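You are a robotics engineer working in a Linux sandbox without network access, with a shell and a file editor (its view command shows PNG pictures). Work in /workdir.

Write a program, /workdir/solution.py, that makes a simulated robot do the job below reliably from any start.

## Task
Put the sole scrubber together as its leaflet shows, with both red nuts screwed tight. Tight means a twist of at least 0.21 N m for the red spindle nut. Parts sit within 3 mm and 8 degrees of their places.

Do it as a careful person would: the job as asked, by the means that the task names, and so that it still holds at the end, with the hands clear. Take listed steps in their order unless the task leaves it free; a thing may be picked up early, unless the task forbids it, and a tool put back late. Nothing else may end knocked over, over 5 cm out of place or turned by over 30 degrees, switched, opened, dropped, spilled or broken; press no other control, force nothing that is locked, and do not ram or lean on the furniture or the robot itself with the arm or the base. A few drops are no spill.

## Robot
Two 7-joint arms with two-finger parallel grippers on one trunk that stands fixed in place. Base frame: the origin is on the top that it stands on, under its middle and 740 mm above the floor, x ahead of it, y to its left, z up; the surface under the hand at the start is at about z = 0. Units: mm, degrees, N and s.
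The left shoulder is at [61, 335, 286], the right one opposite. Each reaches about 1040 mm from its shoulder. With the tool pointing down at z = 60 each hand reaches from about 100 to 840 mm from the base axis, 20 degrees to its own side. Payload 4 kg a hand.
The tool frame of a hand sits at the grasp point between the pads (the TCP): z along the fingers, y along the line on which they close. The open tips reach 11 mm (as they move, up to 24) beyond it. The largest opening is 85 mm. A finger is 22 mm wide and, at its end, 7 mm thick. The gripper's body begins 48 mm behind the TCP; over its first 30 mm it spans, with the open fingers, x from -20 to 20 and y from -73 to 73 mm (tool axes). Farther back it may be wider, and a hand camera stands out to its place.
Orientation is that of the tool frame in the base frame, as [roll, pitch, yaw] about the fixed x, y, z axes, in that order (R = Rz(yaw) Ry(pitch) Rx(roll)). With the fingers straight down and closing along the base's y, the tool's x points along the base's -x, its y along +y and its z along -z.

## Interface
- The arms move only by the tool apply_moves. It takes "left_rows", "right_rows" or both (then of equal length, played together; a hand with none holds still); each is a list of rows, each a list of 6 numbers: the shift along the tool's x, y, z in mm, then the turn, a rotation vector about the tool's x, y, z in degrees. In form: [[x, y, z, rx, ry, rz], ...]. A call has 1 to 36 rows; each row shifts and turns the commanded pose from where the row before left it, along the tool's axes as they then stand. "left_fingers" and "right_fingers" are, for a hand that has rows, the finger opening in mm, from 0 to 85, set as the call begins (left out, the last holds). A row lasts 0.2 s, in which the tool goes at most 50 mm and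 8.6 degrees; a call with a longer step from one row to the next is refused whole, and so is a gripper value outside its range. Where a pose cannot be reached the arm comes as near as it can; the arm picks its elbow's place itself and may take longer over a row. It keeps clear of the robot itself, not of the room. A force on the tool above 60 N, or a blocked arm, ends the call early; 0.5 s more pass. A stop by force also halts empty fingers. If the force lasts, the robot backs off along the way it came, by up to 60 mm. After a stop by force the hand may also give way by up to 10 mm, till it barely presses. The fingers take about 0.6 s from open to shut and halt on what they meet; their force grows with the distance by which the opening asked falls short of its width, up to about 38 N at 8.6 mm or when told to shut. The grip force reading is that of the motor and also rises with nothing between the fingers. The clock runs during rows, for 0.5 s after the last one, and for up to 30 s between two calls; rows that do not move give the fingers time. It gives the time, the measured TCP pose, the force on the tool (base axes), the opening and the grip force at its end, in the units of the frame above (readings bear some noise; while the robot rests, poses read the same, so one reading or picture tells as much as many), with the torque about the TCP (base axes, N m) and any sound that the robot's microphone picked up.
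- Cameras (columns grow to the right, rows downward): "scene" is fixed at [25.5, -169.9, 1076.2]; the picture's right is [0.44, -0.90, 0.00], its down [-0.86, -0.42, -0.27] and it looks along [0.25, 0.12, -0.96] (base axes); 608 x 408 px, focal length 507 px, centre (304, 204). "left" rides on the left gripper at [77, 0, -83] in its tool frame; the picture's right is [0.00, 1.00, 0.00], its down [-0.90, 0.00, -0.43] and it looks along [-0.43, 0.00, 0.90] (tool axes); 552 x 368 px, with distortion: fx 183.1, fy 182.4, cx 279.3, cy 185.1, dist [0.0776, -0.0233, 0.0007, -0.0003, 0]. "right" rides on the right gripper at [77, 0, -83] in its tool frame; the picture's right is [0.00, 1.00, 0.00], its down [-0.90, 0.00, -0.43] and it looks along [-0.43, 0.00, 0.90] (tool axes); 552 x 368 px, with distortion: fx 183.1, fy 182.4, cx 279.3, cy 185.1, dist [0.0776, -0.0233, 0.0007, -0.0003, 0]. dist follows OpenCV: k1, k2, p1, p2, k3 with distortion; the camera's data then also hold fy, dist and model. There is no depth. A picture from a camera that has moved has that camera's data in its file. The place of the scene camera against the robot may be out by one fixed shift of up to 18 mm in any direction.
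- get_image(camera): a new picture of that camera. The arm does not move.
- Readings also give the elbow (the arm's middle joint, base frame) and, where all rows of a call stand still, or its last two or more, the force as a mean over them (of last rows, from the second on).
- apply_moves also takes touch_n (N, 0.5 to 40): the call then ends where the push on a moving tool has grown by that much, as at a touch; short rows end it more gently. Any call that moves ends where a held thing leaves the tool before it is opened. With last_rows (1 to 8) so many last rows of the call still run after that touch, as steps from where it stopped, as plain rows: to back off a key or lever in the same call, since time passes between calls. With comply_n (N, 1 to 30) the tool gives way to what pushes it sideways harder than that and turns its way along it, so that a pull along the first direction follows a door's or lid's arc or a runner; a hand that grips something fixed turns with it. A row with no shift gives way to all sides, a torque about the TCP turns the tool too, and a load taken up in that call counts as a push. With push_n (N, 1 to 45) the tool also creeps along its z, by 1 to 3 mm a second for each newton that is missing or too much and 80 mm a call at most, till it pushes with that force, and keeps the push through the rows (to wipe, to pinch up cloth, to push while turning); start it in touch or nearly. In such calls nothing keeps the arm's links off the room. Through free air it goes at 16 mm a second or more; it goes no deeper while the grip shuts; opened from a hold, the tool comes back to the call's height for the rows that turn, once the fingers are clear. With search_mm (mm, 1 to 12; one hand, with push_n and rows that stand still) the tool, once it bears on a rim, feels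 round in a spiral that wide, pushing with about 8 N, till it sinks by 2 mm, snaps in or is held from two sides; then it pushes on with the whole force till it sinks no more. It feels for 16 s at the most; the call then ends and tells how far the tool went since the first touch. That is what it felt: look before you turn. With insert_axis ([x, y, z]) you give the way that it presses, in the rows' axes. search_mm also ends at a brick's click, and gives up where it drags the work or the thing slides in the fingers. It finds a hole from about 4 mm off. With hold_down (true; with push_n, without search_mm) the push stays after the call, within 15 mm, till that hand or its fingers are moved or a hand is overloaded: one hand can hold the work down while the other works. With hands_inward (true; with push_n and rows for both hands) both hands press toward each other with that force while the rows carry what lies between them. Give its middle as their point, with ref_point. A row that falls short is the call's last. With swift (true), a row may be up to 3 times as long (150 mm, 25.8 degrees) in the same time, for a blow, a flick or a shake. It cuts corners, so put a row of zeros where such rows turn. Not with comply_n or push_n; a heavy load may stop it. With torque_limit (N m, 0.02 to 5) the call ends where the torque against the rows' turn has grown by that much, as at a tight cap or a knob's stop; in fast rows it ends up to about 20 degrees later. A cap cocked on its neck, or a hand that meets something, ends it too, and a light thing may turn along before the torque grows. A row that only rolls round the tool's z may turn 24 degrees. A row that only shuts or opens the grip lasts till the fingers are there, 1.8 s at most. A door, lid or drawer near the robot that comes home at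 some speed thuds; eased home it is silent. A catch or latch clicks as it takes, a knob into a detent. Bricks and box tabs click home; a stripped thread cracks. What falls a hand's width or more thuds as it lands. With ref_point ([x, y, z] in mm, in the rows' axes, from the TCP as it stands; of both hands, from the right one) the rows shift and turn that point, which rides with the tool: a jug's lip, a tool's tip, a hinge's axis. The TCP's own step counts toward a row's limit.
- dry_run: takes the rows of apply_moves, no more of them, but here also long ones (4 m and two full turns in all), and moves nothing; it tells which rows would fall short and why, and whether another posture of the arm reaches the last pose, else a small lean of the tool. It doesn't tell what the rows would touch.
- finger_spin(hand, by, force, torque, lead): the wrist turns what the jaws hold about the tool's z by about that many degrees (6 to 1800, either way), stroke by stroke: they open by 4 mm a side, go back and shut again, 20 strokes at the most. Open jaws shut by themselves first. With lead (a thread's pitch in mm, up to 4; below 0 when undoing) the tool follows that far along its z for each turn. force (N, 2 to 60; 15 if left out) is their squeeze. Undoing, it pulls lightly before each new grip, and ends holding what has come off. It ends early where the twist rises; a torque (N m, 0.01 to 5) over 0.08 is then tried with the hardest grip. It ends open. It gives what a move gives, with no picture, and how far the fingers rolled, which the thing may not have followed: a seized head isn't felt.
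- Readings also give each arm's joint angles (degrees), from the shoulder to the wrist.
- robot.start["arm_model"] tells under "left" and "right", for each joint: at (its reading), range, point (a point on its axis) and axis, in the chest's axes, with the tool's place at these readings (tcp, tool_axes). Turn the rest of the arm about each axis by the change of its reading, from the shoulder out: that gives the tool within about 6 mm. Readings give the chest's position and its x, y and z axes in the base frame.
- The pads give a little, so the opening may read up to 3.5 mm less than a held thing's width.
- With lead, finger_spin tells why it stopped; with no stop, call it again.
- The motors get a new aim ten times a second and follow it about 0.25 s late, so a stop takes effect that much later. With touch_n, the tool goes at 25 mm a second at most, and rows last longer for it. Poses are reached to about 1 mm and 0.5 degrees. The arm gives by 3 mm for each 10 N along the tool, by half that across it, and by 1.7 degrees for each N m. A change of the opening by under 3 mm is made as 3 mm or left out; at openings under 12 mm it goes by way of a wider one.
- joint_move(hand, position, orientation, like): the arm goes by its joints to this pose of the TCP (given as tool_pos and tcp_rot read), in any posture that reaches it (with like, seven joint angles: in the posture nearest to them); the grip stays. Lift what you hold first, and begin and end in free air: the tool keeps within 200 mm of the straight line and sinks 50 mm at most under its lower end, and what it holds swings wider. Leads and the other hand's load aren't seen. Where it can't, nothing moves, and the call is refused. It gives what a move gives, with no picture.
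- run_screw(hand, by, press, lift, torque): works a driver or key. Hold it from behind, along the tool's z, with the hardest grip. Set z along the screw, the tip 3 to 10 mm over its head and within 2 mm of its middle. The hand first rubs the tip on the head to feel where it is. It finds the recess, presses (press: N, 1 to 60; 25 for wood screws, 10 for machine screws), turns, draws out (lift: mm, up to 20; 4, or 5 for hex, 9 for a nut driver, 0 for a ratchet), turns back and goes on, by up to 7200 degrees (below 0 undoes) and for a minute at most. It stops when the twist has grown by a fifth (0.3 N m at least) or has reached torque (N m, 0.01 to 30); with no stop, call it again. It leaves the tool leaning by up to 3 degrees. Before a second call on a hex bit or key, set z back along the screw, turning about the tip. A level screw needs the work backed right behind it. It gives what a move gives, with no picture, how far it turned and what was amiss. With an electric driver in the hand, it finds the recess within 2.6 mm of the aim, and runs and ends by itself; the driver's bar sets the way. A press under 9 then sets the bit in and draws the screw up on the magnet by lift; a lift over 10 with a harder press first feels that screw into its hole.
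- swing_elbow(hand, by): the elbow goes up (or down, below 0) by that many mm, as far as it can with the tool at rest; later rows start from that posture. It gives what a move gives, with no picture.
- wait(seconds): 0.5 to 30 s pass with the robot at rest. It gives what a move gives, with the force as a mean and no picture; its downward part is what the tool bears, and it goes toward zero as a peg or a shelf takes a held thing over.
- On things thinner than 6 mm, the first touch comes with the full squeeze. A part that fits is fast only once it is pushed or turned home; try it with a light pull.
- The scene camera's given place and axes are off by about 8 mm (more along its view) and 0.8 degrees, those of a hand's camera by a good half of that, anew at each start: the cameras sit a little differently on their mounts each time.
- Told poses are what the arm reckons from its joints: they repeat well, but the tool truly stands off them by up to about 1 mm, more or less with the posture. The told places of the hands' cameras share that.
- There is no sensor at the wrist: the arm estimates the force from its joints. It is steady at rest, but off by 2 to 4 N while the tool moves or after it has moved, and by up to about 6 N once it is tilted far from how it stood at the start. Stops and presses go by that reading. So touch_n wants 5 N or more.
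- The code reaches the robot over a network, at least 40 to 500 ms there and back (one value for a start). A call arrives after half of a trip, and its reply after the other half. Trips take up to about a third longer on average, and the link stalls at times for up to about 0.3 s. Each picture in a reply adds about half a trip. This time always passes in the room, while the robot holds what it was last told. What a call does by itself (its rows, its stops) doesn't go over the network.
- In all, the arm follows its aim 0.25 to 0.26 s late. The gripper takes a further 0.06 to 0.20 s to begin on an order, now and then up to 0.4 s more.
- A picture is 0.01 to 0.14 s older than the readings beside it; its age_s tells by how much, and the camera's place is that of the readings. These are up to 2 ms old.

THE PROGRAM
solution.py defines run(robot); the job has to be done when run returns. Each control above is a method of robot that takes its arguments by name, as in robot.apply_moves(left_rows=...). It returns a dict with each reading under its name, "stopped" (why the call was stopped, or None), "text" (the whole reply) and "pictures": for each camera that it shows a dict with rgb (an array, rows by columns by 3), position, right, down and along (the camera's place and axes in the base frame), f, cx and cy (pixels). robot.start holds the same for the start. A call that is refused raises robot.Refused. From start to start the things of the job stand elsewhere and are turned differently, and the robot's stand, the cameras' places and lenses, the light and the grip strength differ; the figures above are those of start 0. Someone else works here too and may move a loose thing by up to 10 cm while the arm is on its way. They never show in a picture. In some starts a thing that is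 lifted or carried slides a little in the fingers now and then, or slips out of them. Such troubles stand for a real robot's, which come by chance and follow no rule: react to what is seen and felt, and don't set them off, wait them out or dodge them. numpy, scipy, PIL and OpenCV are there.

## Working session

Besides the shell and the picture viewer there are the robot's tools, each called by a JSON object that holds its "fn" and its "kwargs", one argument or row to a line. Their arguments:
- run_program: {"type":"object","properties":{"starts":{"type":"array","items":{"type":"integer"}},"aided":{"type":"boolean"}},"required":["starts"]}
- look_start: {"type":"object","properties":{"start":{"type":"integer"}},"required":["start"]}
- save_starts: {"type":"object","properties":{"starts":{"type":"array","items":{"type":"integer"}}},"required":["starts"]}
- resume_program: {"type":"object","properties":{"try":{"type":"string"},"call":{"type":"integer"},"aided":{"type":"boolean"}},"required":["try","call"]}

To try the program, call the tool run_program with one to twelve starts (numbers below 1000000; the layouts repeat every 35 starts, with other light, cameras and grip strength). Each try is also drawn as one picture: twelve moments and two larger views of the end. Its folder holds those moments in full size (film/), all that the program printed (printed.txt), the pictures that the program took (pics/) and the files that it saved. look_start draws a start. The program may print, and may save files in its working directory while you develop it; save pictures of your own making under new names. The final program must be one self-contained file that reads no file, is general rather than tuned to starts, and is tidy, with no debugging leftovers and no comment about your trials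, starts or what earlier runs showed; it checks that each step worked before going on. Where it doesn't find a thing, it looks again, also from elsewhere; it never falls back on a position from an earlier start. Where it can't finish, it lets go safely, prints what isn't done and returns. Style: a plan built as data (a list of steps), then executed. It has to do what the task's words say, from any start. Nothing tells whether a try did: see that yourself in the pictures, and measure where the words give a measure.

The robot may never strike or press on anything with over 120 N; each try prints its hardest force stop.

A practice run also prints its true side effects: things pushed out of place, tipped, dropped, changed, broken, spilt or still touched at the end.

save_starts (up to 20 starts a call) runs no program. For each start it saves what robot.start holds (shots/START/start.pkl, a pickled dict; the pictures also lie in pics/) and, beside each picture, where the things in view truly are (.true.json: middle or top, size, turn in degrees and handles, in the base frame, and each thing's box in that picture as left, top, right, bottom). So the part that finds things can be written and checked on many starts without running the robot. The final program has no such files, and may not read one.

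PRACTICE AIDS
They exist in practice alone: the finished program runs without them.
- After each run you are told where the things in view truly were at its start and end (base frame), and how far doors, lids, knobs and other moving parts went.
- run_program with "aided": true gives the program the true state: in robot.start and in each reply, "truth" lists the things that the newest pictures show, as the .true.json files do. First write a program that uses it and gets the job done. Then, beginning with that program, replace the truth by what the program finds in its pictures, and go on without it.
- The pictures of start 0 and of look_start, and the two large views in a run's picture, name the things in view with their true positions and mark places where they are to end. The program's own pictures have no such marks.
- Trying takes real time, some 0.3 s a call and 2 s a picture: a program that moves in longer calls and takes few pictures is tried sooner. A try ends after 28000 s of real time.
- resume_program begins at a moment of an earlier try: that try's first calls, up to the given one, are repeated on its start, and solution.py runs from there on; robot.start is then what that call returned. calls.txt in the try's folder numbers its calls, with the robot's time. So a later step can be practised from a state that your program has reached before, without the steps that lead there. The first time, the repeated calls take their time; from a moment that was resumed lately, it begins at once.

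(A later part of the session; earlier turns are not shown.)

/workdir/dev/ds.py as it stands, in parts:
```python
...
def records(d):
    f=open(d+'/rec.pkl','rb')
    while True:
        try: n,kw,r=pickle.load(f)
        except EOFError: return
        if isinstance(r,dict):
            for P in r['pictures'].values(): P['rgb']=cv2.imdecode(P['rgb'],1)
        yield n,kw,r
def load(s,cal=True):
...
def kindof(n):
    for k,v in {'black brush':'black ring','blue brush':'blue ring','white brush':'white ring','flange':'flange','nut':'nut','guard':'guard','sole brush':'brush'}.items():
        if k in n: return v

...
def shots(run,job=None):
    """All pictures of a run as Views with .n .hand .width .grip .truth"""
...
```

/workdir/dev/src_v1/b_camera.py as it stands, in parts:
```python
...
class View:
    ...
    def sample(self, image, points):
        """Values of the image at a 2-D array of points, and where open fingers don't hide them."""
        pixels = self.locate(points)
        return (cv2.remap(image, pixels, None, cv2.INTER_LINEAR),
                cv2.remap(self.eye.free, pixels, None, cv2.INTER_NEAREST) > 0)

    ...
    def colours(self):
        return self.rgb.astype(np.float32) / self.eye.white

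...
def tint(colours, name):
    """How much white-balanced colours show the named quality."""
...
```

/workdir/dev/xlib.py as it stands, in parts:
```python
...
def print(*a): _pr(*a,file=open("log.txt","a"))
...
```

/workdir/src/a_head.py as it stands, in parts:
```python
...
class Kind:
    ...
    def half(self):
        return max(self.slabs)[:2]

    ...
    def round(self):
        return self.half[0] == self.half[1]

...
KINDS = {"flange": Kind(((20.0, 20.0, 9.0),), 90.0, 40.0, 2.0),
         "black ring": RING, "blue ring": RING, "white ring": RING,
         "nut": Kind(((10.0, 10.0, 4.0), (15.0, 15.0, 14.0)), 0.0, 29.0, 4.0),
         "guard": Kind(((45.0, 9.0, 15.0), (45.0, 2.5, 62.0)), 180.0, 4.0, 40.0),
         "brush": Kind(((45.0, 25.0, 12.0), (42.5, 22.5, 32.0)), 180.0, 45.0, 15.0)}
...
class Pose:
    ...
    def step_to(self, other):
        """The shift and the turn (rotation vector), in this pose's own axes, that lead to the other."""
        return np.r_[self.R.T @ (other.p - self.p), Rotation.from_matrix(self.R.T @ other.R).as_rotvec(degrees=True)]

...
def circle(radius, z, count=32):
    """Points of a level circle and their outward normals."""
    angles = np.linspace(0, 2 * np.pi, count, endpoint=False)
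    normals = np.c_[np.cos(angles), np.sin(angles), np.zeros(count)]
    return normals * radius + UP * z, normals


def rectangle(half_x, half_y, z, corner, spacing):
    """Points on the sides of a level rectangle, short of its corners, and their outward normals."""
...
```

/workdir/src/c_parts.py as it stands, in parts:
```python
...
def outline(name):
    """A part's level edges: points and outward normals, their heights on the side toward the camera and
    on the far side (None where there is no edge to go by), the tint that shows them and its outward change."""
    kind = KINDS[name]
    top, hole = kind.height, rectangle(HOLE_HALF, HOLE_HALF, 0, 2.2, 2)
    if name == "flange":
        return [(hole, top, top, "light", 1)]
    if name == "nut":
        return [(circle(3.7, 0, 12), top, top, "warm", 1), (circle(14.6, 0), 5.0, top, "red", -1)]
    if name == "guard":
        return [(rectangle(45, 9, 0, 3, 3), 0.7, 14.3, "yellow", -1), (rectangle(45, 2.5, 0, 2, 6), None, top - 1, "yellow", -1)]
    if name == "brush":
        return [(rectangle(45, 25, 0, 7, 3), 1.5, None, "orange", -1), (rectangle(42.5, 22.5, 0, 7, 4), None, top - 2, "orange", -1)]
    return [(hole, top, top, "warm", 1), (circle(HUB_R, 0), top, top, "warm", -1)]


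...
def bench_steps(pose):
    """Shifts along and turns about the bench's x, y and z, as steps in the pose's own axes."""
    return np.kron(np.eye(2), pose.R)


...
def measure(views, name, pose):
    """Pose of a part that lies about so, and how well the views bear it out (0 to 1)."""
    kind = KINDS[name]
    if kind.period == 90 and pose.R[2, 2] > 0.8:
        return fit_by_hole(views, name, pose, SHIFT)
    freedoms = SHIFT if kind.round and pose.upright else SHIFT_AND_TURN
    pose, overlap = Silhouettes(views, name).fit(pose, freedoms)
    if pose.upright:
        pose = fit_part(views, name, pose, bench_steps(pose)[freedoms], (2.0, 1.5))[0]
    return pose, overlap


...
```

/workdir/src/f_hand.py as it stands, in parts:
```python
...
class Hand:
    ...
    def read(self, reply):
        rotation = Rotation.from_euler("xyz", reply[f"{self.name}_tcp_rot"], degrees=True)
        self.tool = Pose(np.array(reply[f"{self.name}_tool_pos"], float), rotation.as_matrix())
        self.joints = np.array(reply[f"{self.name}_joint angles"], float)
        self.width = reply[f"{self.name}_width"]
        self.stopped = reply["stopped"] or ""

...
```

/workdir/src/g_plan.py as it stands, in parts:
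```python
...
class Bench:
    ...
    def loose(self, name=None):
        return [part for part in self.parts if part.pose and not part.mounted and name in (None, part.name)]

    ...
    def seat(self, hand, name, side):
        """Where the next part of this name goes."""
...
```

```bash
cd /workdir; cat dev/ds.py dev/calls.py dev/multi.py dev/t_s3.py dev/t_plan.py; ls runs | tail -40; cat lg.sh
```

```text
import pickle,glob,time,sys,os
for f in sorted(glob.glob('/workdir/src/[a-h]_*.py')): exec(compile(open(f).read(),f,'exec'))
np.set_printoptions(precision=2,suppress=True,linewidth=200)
def dbg(*a): print(*a)
def toolpose(r,h): return Pose(np.array(r[h+'_tool_pos'],float),Rotation.from_euler('xyz',r[h+'_tcp_rot'],degrees=True).as_matrix())
def records(d):
    f=open(d+'/rec.pkl','rb')
    while True:
        try: n,kw,r=pickle.load(f)
        except EOFError: return
        if isinstance(r,dict):
            for P in r['pictures'].values(): P['rgb']=cv2.imdecode(P['rgb'],1)
        yield n,kw,r
def load(s,cal=True):
    d=sorted(glob.glob(f'/workdir/runs/01[23]_start{s}'))[-1]; views=[]; T={}
    for n,kw,r in records(d):
        if n=='start': st=r; eyes={h:Eye(r['pictures'][h],toolpose(r,h)) for h in HANDS}
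        if not isinstance(r,dict): continue
        if 'left_tool_pos' in r: last=r
        if n=='get_image':
            h=kw['camera']; v=View(eyes[h],r['pictures'][h]['rgb'],toolpose(last,h)); v.hand=h; v.tag='sur' if sum(x.hand==h for x in views)<8 else 'cal'; views.append(v)
        for t in r.get('truth',[]): T[(t['name'],tuple(t['centre']))]=t
    for h in eyes: eyes[h].balance([v for v in views if v.hand==h and v.tag=='sur'])
    H=None
    if cal:
        fn=f'/workdir/dev/cal{s}.pkl'
        if not os.path.exists(fn):
            H0=spot_housing(views[:8]); out={}
            for h in HANDS:
                H,e=calibrate([v for v in views if v.hand==h and v.tag=='cal'],H0); out[h]=(H.p,H.R,eyes[h].mount.p,eyes[h].mount.R)
            pickle.dump(out,open(fn,'wb'))
        out=pickle.load(open(fn,'rb'))
        for h in HANDS: eyes[h].mount=Pose(*out[h][2:]); H=Pose(*out[h][:2])
    return st,eyes,views,list(T.values()),H

def kindof(n):
    for k,v in {'black brush':'black ring','blue brush':'blue ring','white brush':'white ring','flange':'flange','nut':'nut','guard':'guard','sole brush':'brush'}.items():
        if k in n: return v

def truepose(t):
    k=kindof(t['name']); return Pose.flat(*t['centre'][:2],t['foot_top_z'][0],t['yaw']+(0 if KINDS[k].round else 90))

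class _Up(pickle.Unpickler):
    def persistent_load(s,i): return None if i=='REC' else globals()[i[4:]]
def loadjob(run,n=None):
    fs=sorted(int(f[:-4]) for f in os.listdir(f'/workdir/runs/{run}/jobs')); n=fs[1] if n is None else max(f for f in fs if f<=n)
    return _Up(open(f'/workdir/runs/{run}/jobs/{n}.pkl','rb')).load()[0]
def shots(run,job=None):
    """All pictures of a run as Views with .n .hand .width .grip .truth"""
    job=job or loadjob(run); eyes={h.name:h.eye for h in job.hands}; out=[]
    for i,(n,kw,r) in enumerate(records('/workdir/runs/'+run)):
        if not isinstance(r,dict): continue
        if 'left_tool_pos' in r: last=r
        if n=='get_image':
            h=kw['camera']; v=View(eyes[h],r['pictures'][h]['rgb'],toolpose(last,h)); v.n=i; v.hand=h; v.width=last[h+'_width']; v.grip=last[h+'_grasp_force']
            v.truth=[t for t in r.get('truth',[]) if kindof(t['name'])]; out.append(v)
    return job,out
def loadviews(fn):
    out=[]
    for e,d in pickle.load(open(fn,'rb')):
        eye=Eye.__new__(Eye); eye.__dict__=e; eye.mount=Pose(**e['mount']) if isinstance(e['mount'],dict) else e['mount']
        v=View(eye,d['rgb'],Pose(**d['tool'])); v.__dict__.update({k:x for k,x in d.items() if k not in('tool',)}); out.append(v)
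    return out
import sys,pickle,numpy as np
np.set_printoptions(precision=1,suppress=True,linewidth=220)
d=sys.argv[1]; a=int(sys.argv[2]); b=int(sys.argv[3]); want=sys.argv[4:] 
f=open(f'/workdir/runs/{d}/rec.pkl','rb'); n=0
while True:
    try: name,kw,r=pickle.load(f)
    except EOFError: break
    if a<=n<=b:
        h=kw.get('hand') or kw.get('camera') or ('left' if 'left_rows' in kw else 'right')
        if isinstance(r,str): print(n,name,h,'REFUSED',np.array(kw.get('position',[])),np.array(kw.get('like',[])))
        elif name=='dry_run': print(n,'dry_run',r['text'][:150])
        elif name=='get_image':
            print(n,'image',h,[(t['name'],t['centre'],t['yaw'],t['tilt']) for t in r.get('truth',[]) if any(w in t['name'] for w in want)])
        else:
            rows=kw.get(h+'_rows'); ex={k:v for k,v in kw.items() if not k.endswith('_rows') and k not in('hand','position','orientation','like')}
            print(n,f"t={r['clock']}",name[:5],h[0],len(rows) if rows else '',ex or '','p',np.array(r[h+'_tool_pos']),'r',np.array(r[h+'_tcp_rot']).round(),'w',r[h+'_width'],'g',r[h+'_grasp_force'],'F',np.array(r[h+'_force']),
                  ('q '+str(np.array(r[h+'_joint angles']).round())+(' goal '+str(np.array(kw['like']).round()) if r['stopped'] else '')) if name=='joint_move' else '',(r['stopped'] or '')[:70],[(t['name'],t['centre'],t['yaw'],t['tilt']) for t in r.get('truth',[]) if any(w in t['name'] for w in want)] or '')
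    n+=1
import sys,pickle,numpy as np,cv2
# usage: multi.py cols scale x0 y0 x1 y1 run:call ...
cols=int(sys.argv[1]); scale=float(sys.argv[2]); x0,y0,x1,y1=map(int,sys.argv[3:7]); L=[]
cache={}
for a in sys.argv[7:]:
    d,c=a.split(':')
    if d not in cache:
        f=open(f'/workdir/runs/{d}/rec.pkl','rb'); cache[d]=[]
        while True:
            try: cache[d].append(pickle.load(f))
            except EOFError: break
    n=int(c)
    while cache[d][n][0]!='get_image': n+=1
    name,kw,r=cache[d][n]
    im=cv2.imdecode(r['pictures'][kw['camera']]['rgb'],1)[y0:y1,x0:x1,::-1].copy(); im=cv2.resize(im,None,fx=scale,fy=scale,interpolation=cv2.INTER_CUBIC)
    cv2.putText(im,f'{d[4:]} {n}',(4,16),0,0.5,(0,255,255),1); L.append(im)
while len(L)%cols: L.append(np.zeros_like(L[0]))
cv2.imwrite('/workdir/viz/p.png',np.vstack([np.hstack(L[i:i+cols]) for i in range(0,len(L),cols)]))
exec(open('dev/ds.py').read())
V=loadviews('dev/gb.pkl'); rng=np.random.default_rng(0); R={}
for v in V:
    if v.n<60 or v.grip>10: continue
    for t in v.truth:
        k=kindof(t['name'])
        if k not in('guard','brush') or np.hypot(*(v.tool.p-t['centre'])[:2])>60 or t['foot_top_z'][0]>1: continue
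        T=truepose(t); T.p[2]=0
        if (T.inverse()(v.camera.p))[0]<0: T=T*Pose.flat(0,0,0,180)
        h=v.tool.p[2]-(64 if k=='guard' else 37); tag='close' if h<80 else 'gate'
        P,ov=measure([v],k,T.nudged([rng.uniform(-12,12),rng.uniform(-3,3),0,0,0,rng.uniform(-5,5)]))
        R.setdefault((k,tag),[]).append([*T.step_to(P)[[0,1,5]],ov])
        if abs(T.step_to(P)[0])>1.4 or ov<0.8: print(v.run,v.n,k,tag,np.array(R[k,tag][-1]))
for k in sorted(R): a=np.array(R[k]); print(k,len(a),'  med',np.median(a,0),'  sd ',a.std(0))
exec(open('dev/ds.py').read())
class R: pass
def world(s):
    st,eyes,views,T,H=load(s); r=R(); r.start=st; job=Job(r); b=job.bench; b.housing={h:H for h in HANDS}
    for t in T:
        k=kindof(t['name'])
        if k: [p for p in b.parts if p.name==k and not p.pose][0].pose=truepose(t)
    for d in pickle.load(open(f'dev/sol{s}.pkl','rb')):
        x=Solid.__new__(Solid); x.__dict__=d; b.others.append(x)
    for h in job.hands: h.joints=PARK; h.parked=True
    return job,b
def rt(b,h,q):
    try: n=len(b.route(h,q))
    except Setback: n=9
    h.joints=q; return n
if __name__=='__main__':
  for s in map(int,sys.argv[1:]):
    job,b=world(s); t0=time.time(); out=[]
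    for a,name,side in PLAN:
        if a!='mount': continue
        g=b.choose_grasp(b.loose(name),side)
        if not g: out.append(f'NONE {name}'); continue
        h=g.hand; S=b.solids(h,g.part); balls=hand_balls(g.part.width+SPARE); gap=room(h.arm,descent(g.tool()),balls,S); L=g.load(); seat,pl=b.seating(h,L,side); r0=1
        for o in job.hands:
            if o is not h and not o.parked: r0=rt(b,o,PARK); o.parked=True
        h.width=60; tr=way_out(h.arm,g.tool(),balls,S,50); qs=h.arm.follow(tr+[g.tool()])
        if not qs: out.append(f'NOFOLLOW {name}'); continue
        r1=rt(b,h,qs[0]); h.load=L; h.width=L.width; t2=way_out(h.arm,g.tool(),load_balls(L),S,10); h.joints=h.arm.posture(t2[0])
        lg=room(h.arm,[g.tool()]+t2[::-1],load_balls(L),S)
        r2=rt(b,h,h.arm.follow(lowering(g.part.kind,seat,L.hold))[0]); h.load=None; h.parked=False
        sl=[tuple((t[0].p-g.tool().p).round().astype(int).tolist()) for t in (tr,t2)]
        if gap<6 or abs(g.lean)>30 or pl<0 or r0+r1+r2>5 or lg<3: out.append(f'{name} {g.part.pose.p[:2].astype(int)} {h.name[0]} y{g.yaw%360:.0f} l{g.lean} gap {gap:.0f} lg {lg:.0f} pl {pl:.0f} r{r0}{r1}{r2} {sl}')
        g.part.pose,g.part.mounted=seat,True
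    print(s,'%.0fs'%(time.time()-t0),'\n     '.join(out),flush=True)
012_start2
012_start3
012_start4
012_start5
012_start6
012_start7
012_start8
012_start9
013_start10
013_start11
013_start12
013_start13
013_start14
013_start15
013_start16
013_start17
013_start18
013_start19
013_start2
014_start0
014_start1
014_start19
014_start8
015_start8
016_start0
017_start0
018_start0
019_start0
020_start1
020_start10
020_start11
020_start13
020_start14
020_start17
020_start18
020_start19
020_start2
020_start4
020_start7
020_start8
grep -E '^(go|jm|grip|   truth|=====|spin)' $1 | sed -e 's/ q \[.*\] clk/ clk/' -e 's/\]|right_elbow.*//' -e 's/stopped in row \([0-9]*\).*got/TOUCH\1/' -e 's/ brush ring//g' -e 's/stop None //' -e 's/ \[\] [0-9.]*s$//'
```

```bash
cd /workdir; cat runs/020_start11/log.txt | head -120
```

```text
survey {'right': (array([428.03, -20.11,   0.  ]), np.float64(0.05)), 'left': (array([428.59, -19.31,   0.  ]), np.float64(0.0))} missing [] solids 7
== #61 t=109.1 mount flange -1
pick right [ 476. -221.    0.] yaw 250 lean 0 gap 16.9
  route 2
  route 2
  held #75 [ 475.74 -221.64] -9.9 w 39.2 in tool [-0.29  0.37 25.8 ] truth ([476.0, -221.0, 5.0], 170.0, 0)
  gauge #81 dz -0.2 sup 1.00 [ 428.6  -100.48  179.15] truth ([429.0, -100.0, 184.0], 90.0, 0)
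  in: calls 3 foot 73.4 seat [ 428.1  -100.11   56.  ] -90
== #86 t=188.6 mount flange 1
pick right [219.  50.   0.] yaw 250 lean 0 gap 30.6
  held #95 [218.9   49.47] -34.7 w 39.6 in tool [-0.03  0.41 24.9 ] truth ([218.0, 50.0, 5.0], -36.0, 0)
  gauge #101 dz -0.2 sup 0.70 [428.05  60.   179.34] truth ([428.0, 60.0, 184.0], -91.0, 0)
  in: calls 3 foot 73.4 seat [427.96  59.89  56.  ] -90
== #106 t=230.8 mount brush 0
pick right [296. -31.   0.] yaw 90 lean 0 gap 34.8
  held #115 [297.03 -32.24] -0.9 w 45.2 in tool [ 0.03  0.   36.85] truth ([297.0, -32.0, 16.0], -91.0, 0)
  slant [-17.68  17.68 150.  ]
  gauge #121 dz -2.8 sup 0.56 [428.13 -20.33 176.8 ] truth ([427.0, -20.0, 195.0], -90.0, 0)
  in: calls 3 foot 48.1 seat [428.03 -20.11  50.  ] 0
== #126 t=273.5 mount black ring -1
pick right [180. 191.   0.] yaw 260 lean 0 gap 46.1
  held #135 [180.29 189.94] -8.6 w 54.8 in tool [-0.19  0.39 24.2 ] truth ([180.0, 190.0, 9.0], -99.0, 0)
  gauge #141 dz -0.1 sup 0.96 [ 428.23 -100.12  180.94] truth ([428.0, -100.0, 190.0], 179.0, 0)
  in: calls 3 foot 73.9 seat [ 428.1  -100.11   65.  ] -90
== #146 t=316.2 mount black ring 1
pick left [151. -64.   0.] yaw 100 lean 0 gap 41.0
  held #160 [150.84 -63.85] 3.2 w 54.4 in tool [-0.41  0.41 23.7 ] truth ([151.0, -65.0, 9.0], -177.0, 0)
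  gauge #166 dz -0.1 sup 0.94 [428.61  60.56 180.06] truth ([429.0, 60.0, 189.0], -90.0, 0)
  in: calls 3 foot 74.6 seat [428.58  60.69  65.  ] 90
== #171 t=371.8 mount blue ring -1
pick left [572. 262.   0.] yaw 120 lean 0 gap 17.0
  held #180 [570.91 262.03] -29.8 w 54.4 in tool [-0.1   0.42 23.6 ] truth ([572.0, 261.0, 9.0], 61.0, 0)
  gauge #186 dz 0.0 sup 0.92 [428.02 -99.37 179.9 ] truth ([429.0, -100.0, 189.0], 91.0, 0)
  in: calls 3 foot 83.0 seat [428.59 -99.31  83.  ] 0
== #191 t=417.8 mount blue ring 1
pick right [ 439. -404.    0.] yaw 160 lean 0 gap 15.7
  slant [  0.  25. 150.]
  route 2
  held #204 [ 438.45 -405.08] -8.2 w 54.0 in tool [-0.26  0.21 24.  ] truth ([439.0, -405.0, 9.0], -8.0, 0)
  slant [  0.  25. 150.]
  gauge #210 dz -0.1 sup 1.00 [428.45  60.27 180.4 ] truth ([428.0, 60.0, 189.0], 90.0, 0)
  in: calls 3 foot 83.1 seat [427.96  59.89  83.  ] 90
== #215 t=473.0 mount white ring -1
pick right [301. 281.   0.] yaw 270 lean 0 gap 18.6
  held #224 [301.6  280.16] 14.2 w 54.4 in tool [-0.    0.36 23.9 ] truth ([301.0, 280.0, 9.0], 105.0, 0)
  gauge #230 dz -0.1 sup 0.88 [ 429.07 -100.07  180.31] truth ([429.0, -100.0, 190.0], 91.0, 0)
  in: calls 3 foot 101.1 seat [ 428.1  -100.11  101.  ] 0
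== #235 t=513.1 mount white ring 1
pick left [ 217. -249.    0.] yaw 110 lean 0 gap 31.6
  held #249 [ 215.3  -247.83] 16.2 w 54.8 in tool [-0.18  0.48 23.7 ] truth ([215.0, -249.0, 9.0], 106.0, 0)
  gauge #255 dz -0.2 sup 0.92 [428.26  60.81 179.5 ] truth ([429.0, 61.0, 189.0], 180.0, 0)
  in: calls 3 foot 100.9 seat [428.58  60.69 101.  ] 90
== #260 t=563.4 mount flange -1
pick right [291. 129.   0.] yaw 230 lean 0 gap 15.9
  held #273 [291.45 127.77] 19.6 w 39.6 in tool [ 0.02  0.39 25.4 ] truth ([291.0, 128.0, 5.0], 20.0, 0)
  gauge #279 dz -0.2 sup 0.65 [427.92 -99.53 179.03] truth ([428.0, -99.0, 184.0], 0.0, 0)
  in: calls 3 foot 119.0 seat [ 428.1  -100.11  119.  ] 0
== #284 t=614.5 mount flange 1
pick right [ 411. -292.    0.] yaw 190 lean 0 gap 43.7
  held #293 [ 410.33 -292.54] 13.1 w 40.0 in tool [-0.4   0.41 24.9 ] truth ([410.0, -292.0, 5.0], -166.0, 0)
  gauge #299 dz 0.0 sup 1.00 [427.99  60.23 179.42] truth ([428.0, 60.0, 184.0], -90.0, 0)
  in: calls 3 foot 118.8 seat [427.96  59.89 119.  ] 90
== #304 t=650.4 mount guard -1
pick right [377. 205.   0.] yaw 0 lean 0 gap 56.2
  held #313 [377.25 204.91] 113.0 w 4.0 in tool [-0.1  0.  64.5] truth ([377.0, 204.0, 31.0], 23.0, 0)
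  route 2
  gauge #320 dz -3.0 sup 0.45 [ 428.11 -155.2   178.25] truth ([428.0, -155.0, 212.0], -90.0, 0)
  in: calls 3 foot 48.0 seat [ 428.15 -155.11   50.  ] 0
== #325 t=696.6 mount guard 1
pick right [ 315. -257.    0.] yaw 180 lean 0 gap 38.0
  held #334 [ 315.04 -256.43] 61.2 w 4.0 in tool [-0.04  0.   64.5 ] truth ([315.0, -256.0, 31.0], -29.0, 0)
  gauge #340 dz -4.1 sup 0.51 [427.35 114.67 175.07] truth ([428.0, 115.0, 211.0], -90.0, 0)
  in: calls 3 foot 46.2 seat [427.91 114.89  50.  ] 0
== #345 t=742.8 mount nut -1
pick left [ 291. -118.    0.] yaw 120 lean 0 gap 16.6
  held #358 [ 290.38 -117.35] 0.0 w 30.0 in tool [ 0.17  0.64 28.3 ] truth ([290.0, -118.0, 7.0], 64.0, 0)
  gauge #364 dz 0.1 sup 0.80 [428.96 -98.91 179.91] truth ([429.0, -100.0, 187.0], 64.0, 0)
  gauge #367 dz -0.0 sup 0.64 [428.46 -99.51 141.98] truth ([429.0, -100.0, 149.0], 64.0, 0)
  gauge #370 dz 0.4 sup 0.66 [430.06 -99.21 143.82] truth ([430.0, -100.0, 151.0], 64.0, 0)
  in: calls 9 foot 135.2 seat [428.59 -99.31 128.  ] 0
== #375 t=795.2 tighten nut -1
  spin False [428.1 -99.4 159.7] 863.6
  spin False [428.5 -99.5 156.7] 935.3
#383 t=984.0 finger_spin STOP the twist at the wrist rose to the torque asked for []
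  spin True [428.3 -99.1 155.4] 984.0
#384 t=995.9 finger_spin STOP the twist at the wrist rose to the torque asked for []
  spin True [428.4 -98.8 155.2] 995.9
== #386 t=998.7 mount nut 1
pick left [441. 365.   0.] yaw 320 lean 40 gap 13.2
  slant [  0. -25. 150.]
  held #396 [441.88 364.97] 0.0 w 30.0 in tool [-12.99   0.38  27.36] truth ([441.0, 364.0, 7.0], -65.0, 1)
  slant [  0. -25. 210.]
  gauge #403 dz -3.1 sup 0.80 [428.47  60.83 176.66] truth ([429.0, 60.0, 187.0], 56.0, 2)
  in: calls 3 foot 131.7 seat [428.58  60.69 128.  ] 120
== #408 t=1057.4 tighten nut 1
  route 2
  spin False [428.   60.8 158.7] 1132.7
  spin False [428.5  60.1 158.4] 1192.4
#417 t=1255.0 finger_spin STOP the twist at the wrist rose to the torque asked for []
  spin True [428.   60.1 157.3] 1255.0
#418 t=1300.7 finger_spin STOP the twist at the wrist rose to the torque asked for []
  spin True [428.2  60.6 157.3] 1300.7
```

```bash
cd /workdir; python - <<'E'
import re
s=open('src/c_parts.py').read()
s=s.replace('''        return [(rectangle(45, 25, 0, 7, 3), 1.5, None, "orange", -1), (rectangle(42.5, 22.5, 0, 7, 4), None, top - 2, "orange", -1)]
''','''        points, normals = rectangle(42.5, 22.5, 0, 7, 4)
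        sides = normals[:, 1] != 0
        return [(rectangle(45, 25, 0, 7, 3), 1.5, None, "warm", -1), ((points[sides], normals[sides]), None, top - 2, "orange", -1)]
''')
s=s.replace('''bench_steps(pose)[freedoms], (2.0, 1.5))[0]''','''bench_steps(pose)[freedoms], (4.0, 2.0, 1.5)[name != "brush":])[0]''')
open('src/c_parts.py','w').write(s)
E
python dev/t_s3.py; python dev/multi.py 5 1.3 150 60 410 300 $(for n in 86 106 126 146 171 191 215 235 260 284 304 325 345 375 386; do echo 020_start11:$n; done)
```

```text
020_start11 109 brush gate [-1.9  -0.72 -0.08  0.91]
('brush', 'close') 13   med [ 0.03 -0.17  0.03  0.9 ]   sd  [0.54 0.56 0.36 0.02]
('brush', 'gate') 15   med [-0.31  0.11  0.18  0.91]   sd  [0.64 0.7  0.52 0.02]
('guard', 'close') 13   med [-0.43 -0.35 -0.39  0.86]   sd  [0.31 0.49 0.37 0.03]
('guard', 'gate') 13   med [-0.26 -0.06 -0.6   0.87]   sd  [0.66 0.71 0.44 0.02]
```

View /workdir/viz/p.png

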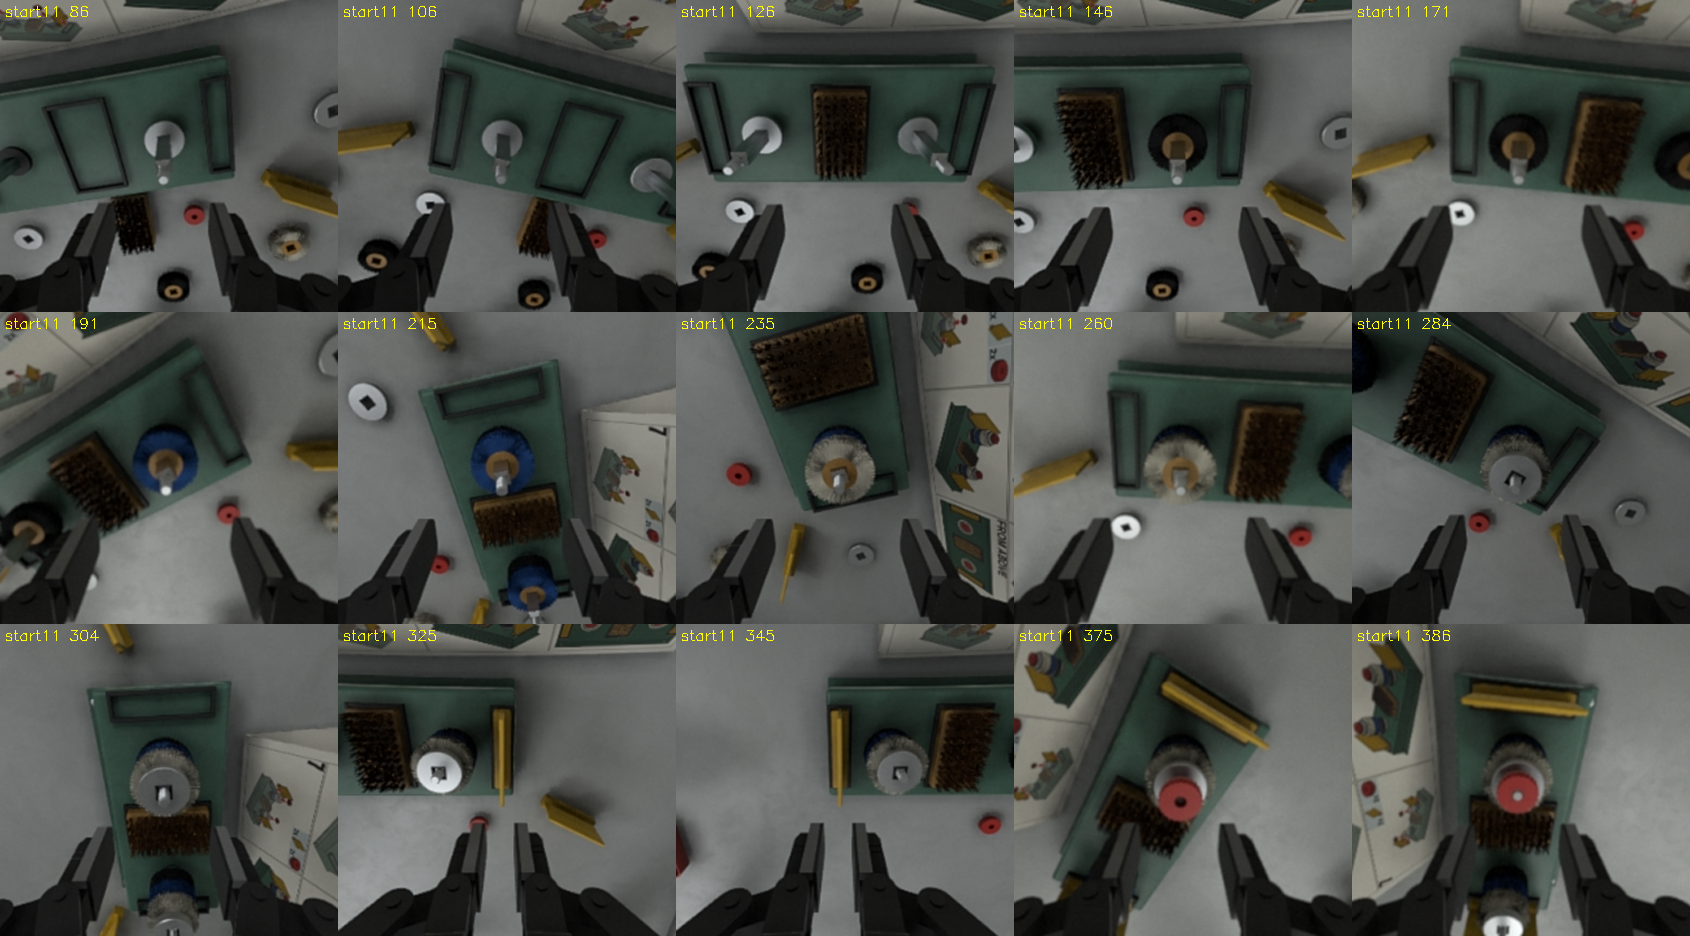

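```bash
cd /workdir; cat > dev/t_seat.py <<'E'
exec(open('dev/ds.py').read())
import re
R={}
for d in sorted(glob.glob('runs/020_start*')):
    run=d[5:]; job,V=shots(run); byn={v.n:v for v in V}; b=job.bench
    L=open(d+'/log.txt').read(); steps=re.findall(r'== #(\d+) t=\S+ (\w+) (.*) (-?\d)\n',L)
    for (n0,a,name,side),(n1,a1,name1,side1) in zip(steps,steps[1:]):
        if a!='mount' or (a1,name1,side1)==(a,name,side) or int(n1) not in byn: continue
        v=byn[int(n1)]; h=[x for x in job.hands if x.name==v.hand][0]; side=int(side); seat=b.seat(h,name,side); k=KINDS[name]
        if name=='nut': seat.p[2]=135
        if k.period==90:
            c=v.colours(); hub,rim=(np.median(v.sample(c,seat(circle(r,k.height)[0])[None])[0][0],0) for r in (11.5,k.half[0]-4))
            R.setdefault((name,round(seat.p[2])),[]).append([tint(hub,'orange'),tint(rim,'light'),tint(rim,'blue'),tint(rim,'green')])
        else:
            P,s=measure([v],name,seat); R.setdefault((name,0),[]).append([s,*seat.step_to(P)[[0,1,5]]])
        p=b.loose(name)[0]; p.pose,p.mounted=b.seat(h,name,side),True
for k in sorted(R): a=np.array(R[k]); print(k,len(a),'min',a.min(0),'med',np.median(a,0),'max',a.max(0))
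E
python dev/t_seat.py
```

```text
('black ring', 65) 23 min [ 0.32  0.09 -0.02 -0.03] med [0.42 0.13 0.03 0.01] max [0.49 0.17 0.12 0.05]
('blue ring', 83) 22 min [0.23 0.35 0.59 0.21] med [0.34 0.39 0.61 0.23] max [0.47 0.47 0.64 0.25]
('brush', 0) 12 min [ 0.82 -3.82 -2.75 -1.5 ] med [ 0.87 -1.04 -2.15 -0.81] max [ 0.88 -0.32 -1.32 -0.1 ]
('flange', 56) 24 min [-0.08  0.79  0.02  0.01] med [-0.06  1.06  0.04  0.01] max [-0.03  1.33  0.06  0.03]
('flange', 119) 15 min [-0.1   0.81  0.01  0.  ] med [-0.04  0.94  0.03  0.01] max [-0.02  2.01  0.07  0.03]
('guard', 0) 9 min [ 0.66 -0.27 -2.96 -2.25] med [0.71 1.04 1.92 1.24] max [0.73 7.26 2.6  3.92]
('nut', 0) 7 min [ 0.91 -0.83 -0.65  0.  ] med [ 0.95 -0.38 -0.01  0.  ] max [ 0.97 -0.06  1.34  0.  ]
('white ring', 101) 22 min [ 0.37  0.84 -0.1  -0.03] med [ 0.42  0.95 -0.08 -0.02] max [ 0.54  1.11 -0.07 -0.  ]
```

```bash
cd /workdir; python - <<'E'
exec(open('dev/ds.py').read())
import json
print([ (t['name'],t['centre']) for t in json.load(open(glob.glob('shots/0/**/*scene*.true.json',recursive=True)[0]))] if 0 else open(glob.glob('shots/0/**/*scene*.true.json',recursive=True)[0]).read()[:1500])
for d in sorted(glob.glob('runs/020_start*')):
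    S={}
    for i,(n,kw,r) in enumerate(records(d)):
        if isinstance(r,dict):
            for t in r.get('truth',[]):
                if not kindof(t['name']): S.setdefault(t['name'],set()).add((*t['centre'],t['yaw']))
    print(d,{k:len(v) for k,v in S.items()})
E
```

```text
{"time_s": 0.0, "things": [{"name": "black brush ring", "centre": [160.0, -18.0, 9.0], "size": [55.0, 55.0, 18.0], "yaw": 155.0, "tilt": 0, "foot_top_z": [0.0, 18.0], "box": [258, 232, 284, 259]}, {"name": "blue brush ring", "centre": [486.0, 230.0, 9.0], "size": [55.0, 55.0, 18.0], "yaw": -63.0, "tilt": 0, "foot_top_z": [0.0, 18.0], "box": [229, 62, 254, 87]}, {"name": "white brush ring", "centre": [392.0, 217.0, 9.0], "size": [55.0, 55.0, 18.0], "yaw": -172.0, "tilt": 0, "foot_top_z": [0.0, 18.0], "box": [214, 97, 239, 123]}, {"name": "flange", "centre": [310.0, 187.0, 5.0], "size": [40.0, 40.0, 9.0], "yaw": 133.0, "tilt": 0, "foot_top_z": [0.0, 9.0], "box": [212, 137, 230, 155]}, {"name": "flange", "centre": [213.0, 321.0, 5.0], "size": [40.0, 40.0, 9.0], "yaw": 146.0, "tilt": 0, "foot_top_z": [0.0, 9.0], "box": [138, 149, 157, 167]}, {"name": "splash guard", "centre": [421.0, 327.0, 31.0], "size": [18.0, 90.0, 62.0], "yaw": 48.0, "tilt": 0, "foot_top_z": [0.0, 62.0], "box": [167, 62, 211, 92]}, {"name": "black brush ring", "centre": [375.0, -239.0, 9.0], "size": [55.0, 55.0, 18.0], "yaw": 120.0, "tilt": 0, "foot_top_z": [0.0, 18.0], "box": [394, 190, 421, 216]}, {"name": "blue brush ring", "centre": [399.0, -371.0, 9.0], "size": [55.0, 55.0, 18.0], "yaw": -150.0, "tilt": 0, "foot_top_z": [0.0, 18.0], "box": [454, 207, 482, 233]}, {"name": "white brush ring", "centre": [293.0, -33.0, 9.0], "size": [55.0, 55.0, 18.0], "yaw": 20.0, "tilt": 0, "foot_top_z": [0.0, 18.0], "box"
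runs/020_start1 {'scrubber leaflet': 1, 'worn stud': 2, 'scrap tray': 1}
runs/020_start10 {'scrubber leaflet': 1, 'worn stud': 2, 'scrap tray': 1}
runs/020_start11 {'worn stud': 2, 'scrubber leaflet': 1, 'scrap tray': 1}
runs/020_start13 {'worn stud': 2, 'scrubber leaflet': 1, 'scrap tray': 1, 'stud': 1}
runs/020_start14 {'scrubber leaflet': 1, 'worn stud': 2, 'scrap tray': 1}
runs/020_start17 {'scrubber leaflet': 1, 'worn stud': 3, 'stud': 1, 'scrap tray': 1}
runs/020_start18 {'scrubber leaflet': 1, 'worn stud': 2, 'scrap tray': 1, 'boot leaflet': 1}
runs/020_start19 {'scrubber leaflet': 1, 'worn stud': 3, 'stud': 1, 'scrap tray': 1}
runs/020_start2 {'scrubber leaflet': 1, 'worn stud': 2, 'scrap tray': 1, 'boot leaflet': 1}
runs/020_start4 {'scrubber leaflet': 1, 'worn stud': 2, 'scrap tray': 1}
runs/020_start7 {'worn stud': 2, 'scrubber leaflet': 1, 'scrap tray': 1}
runs/020_start8 {'scrubber leaflet': 1, 'worn stud': 3, 'stud': 1, 'scrap tray': 1}
```

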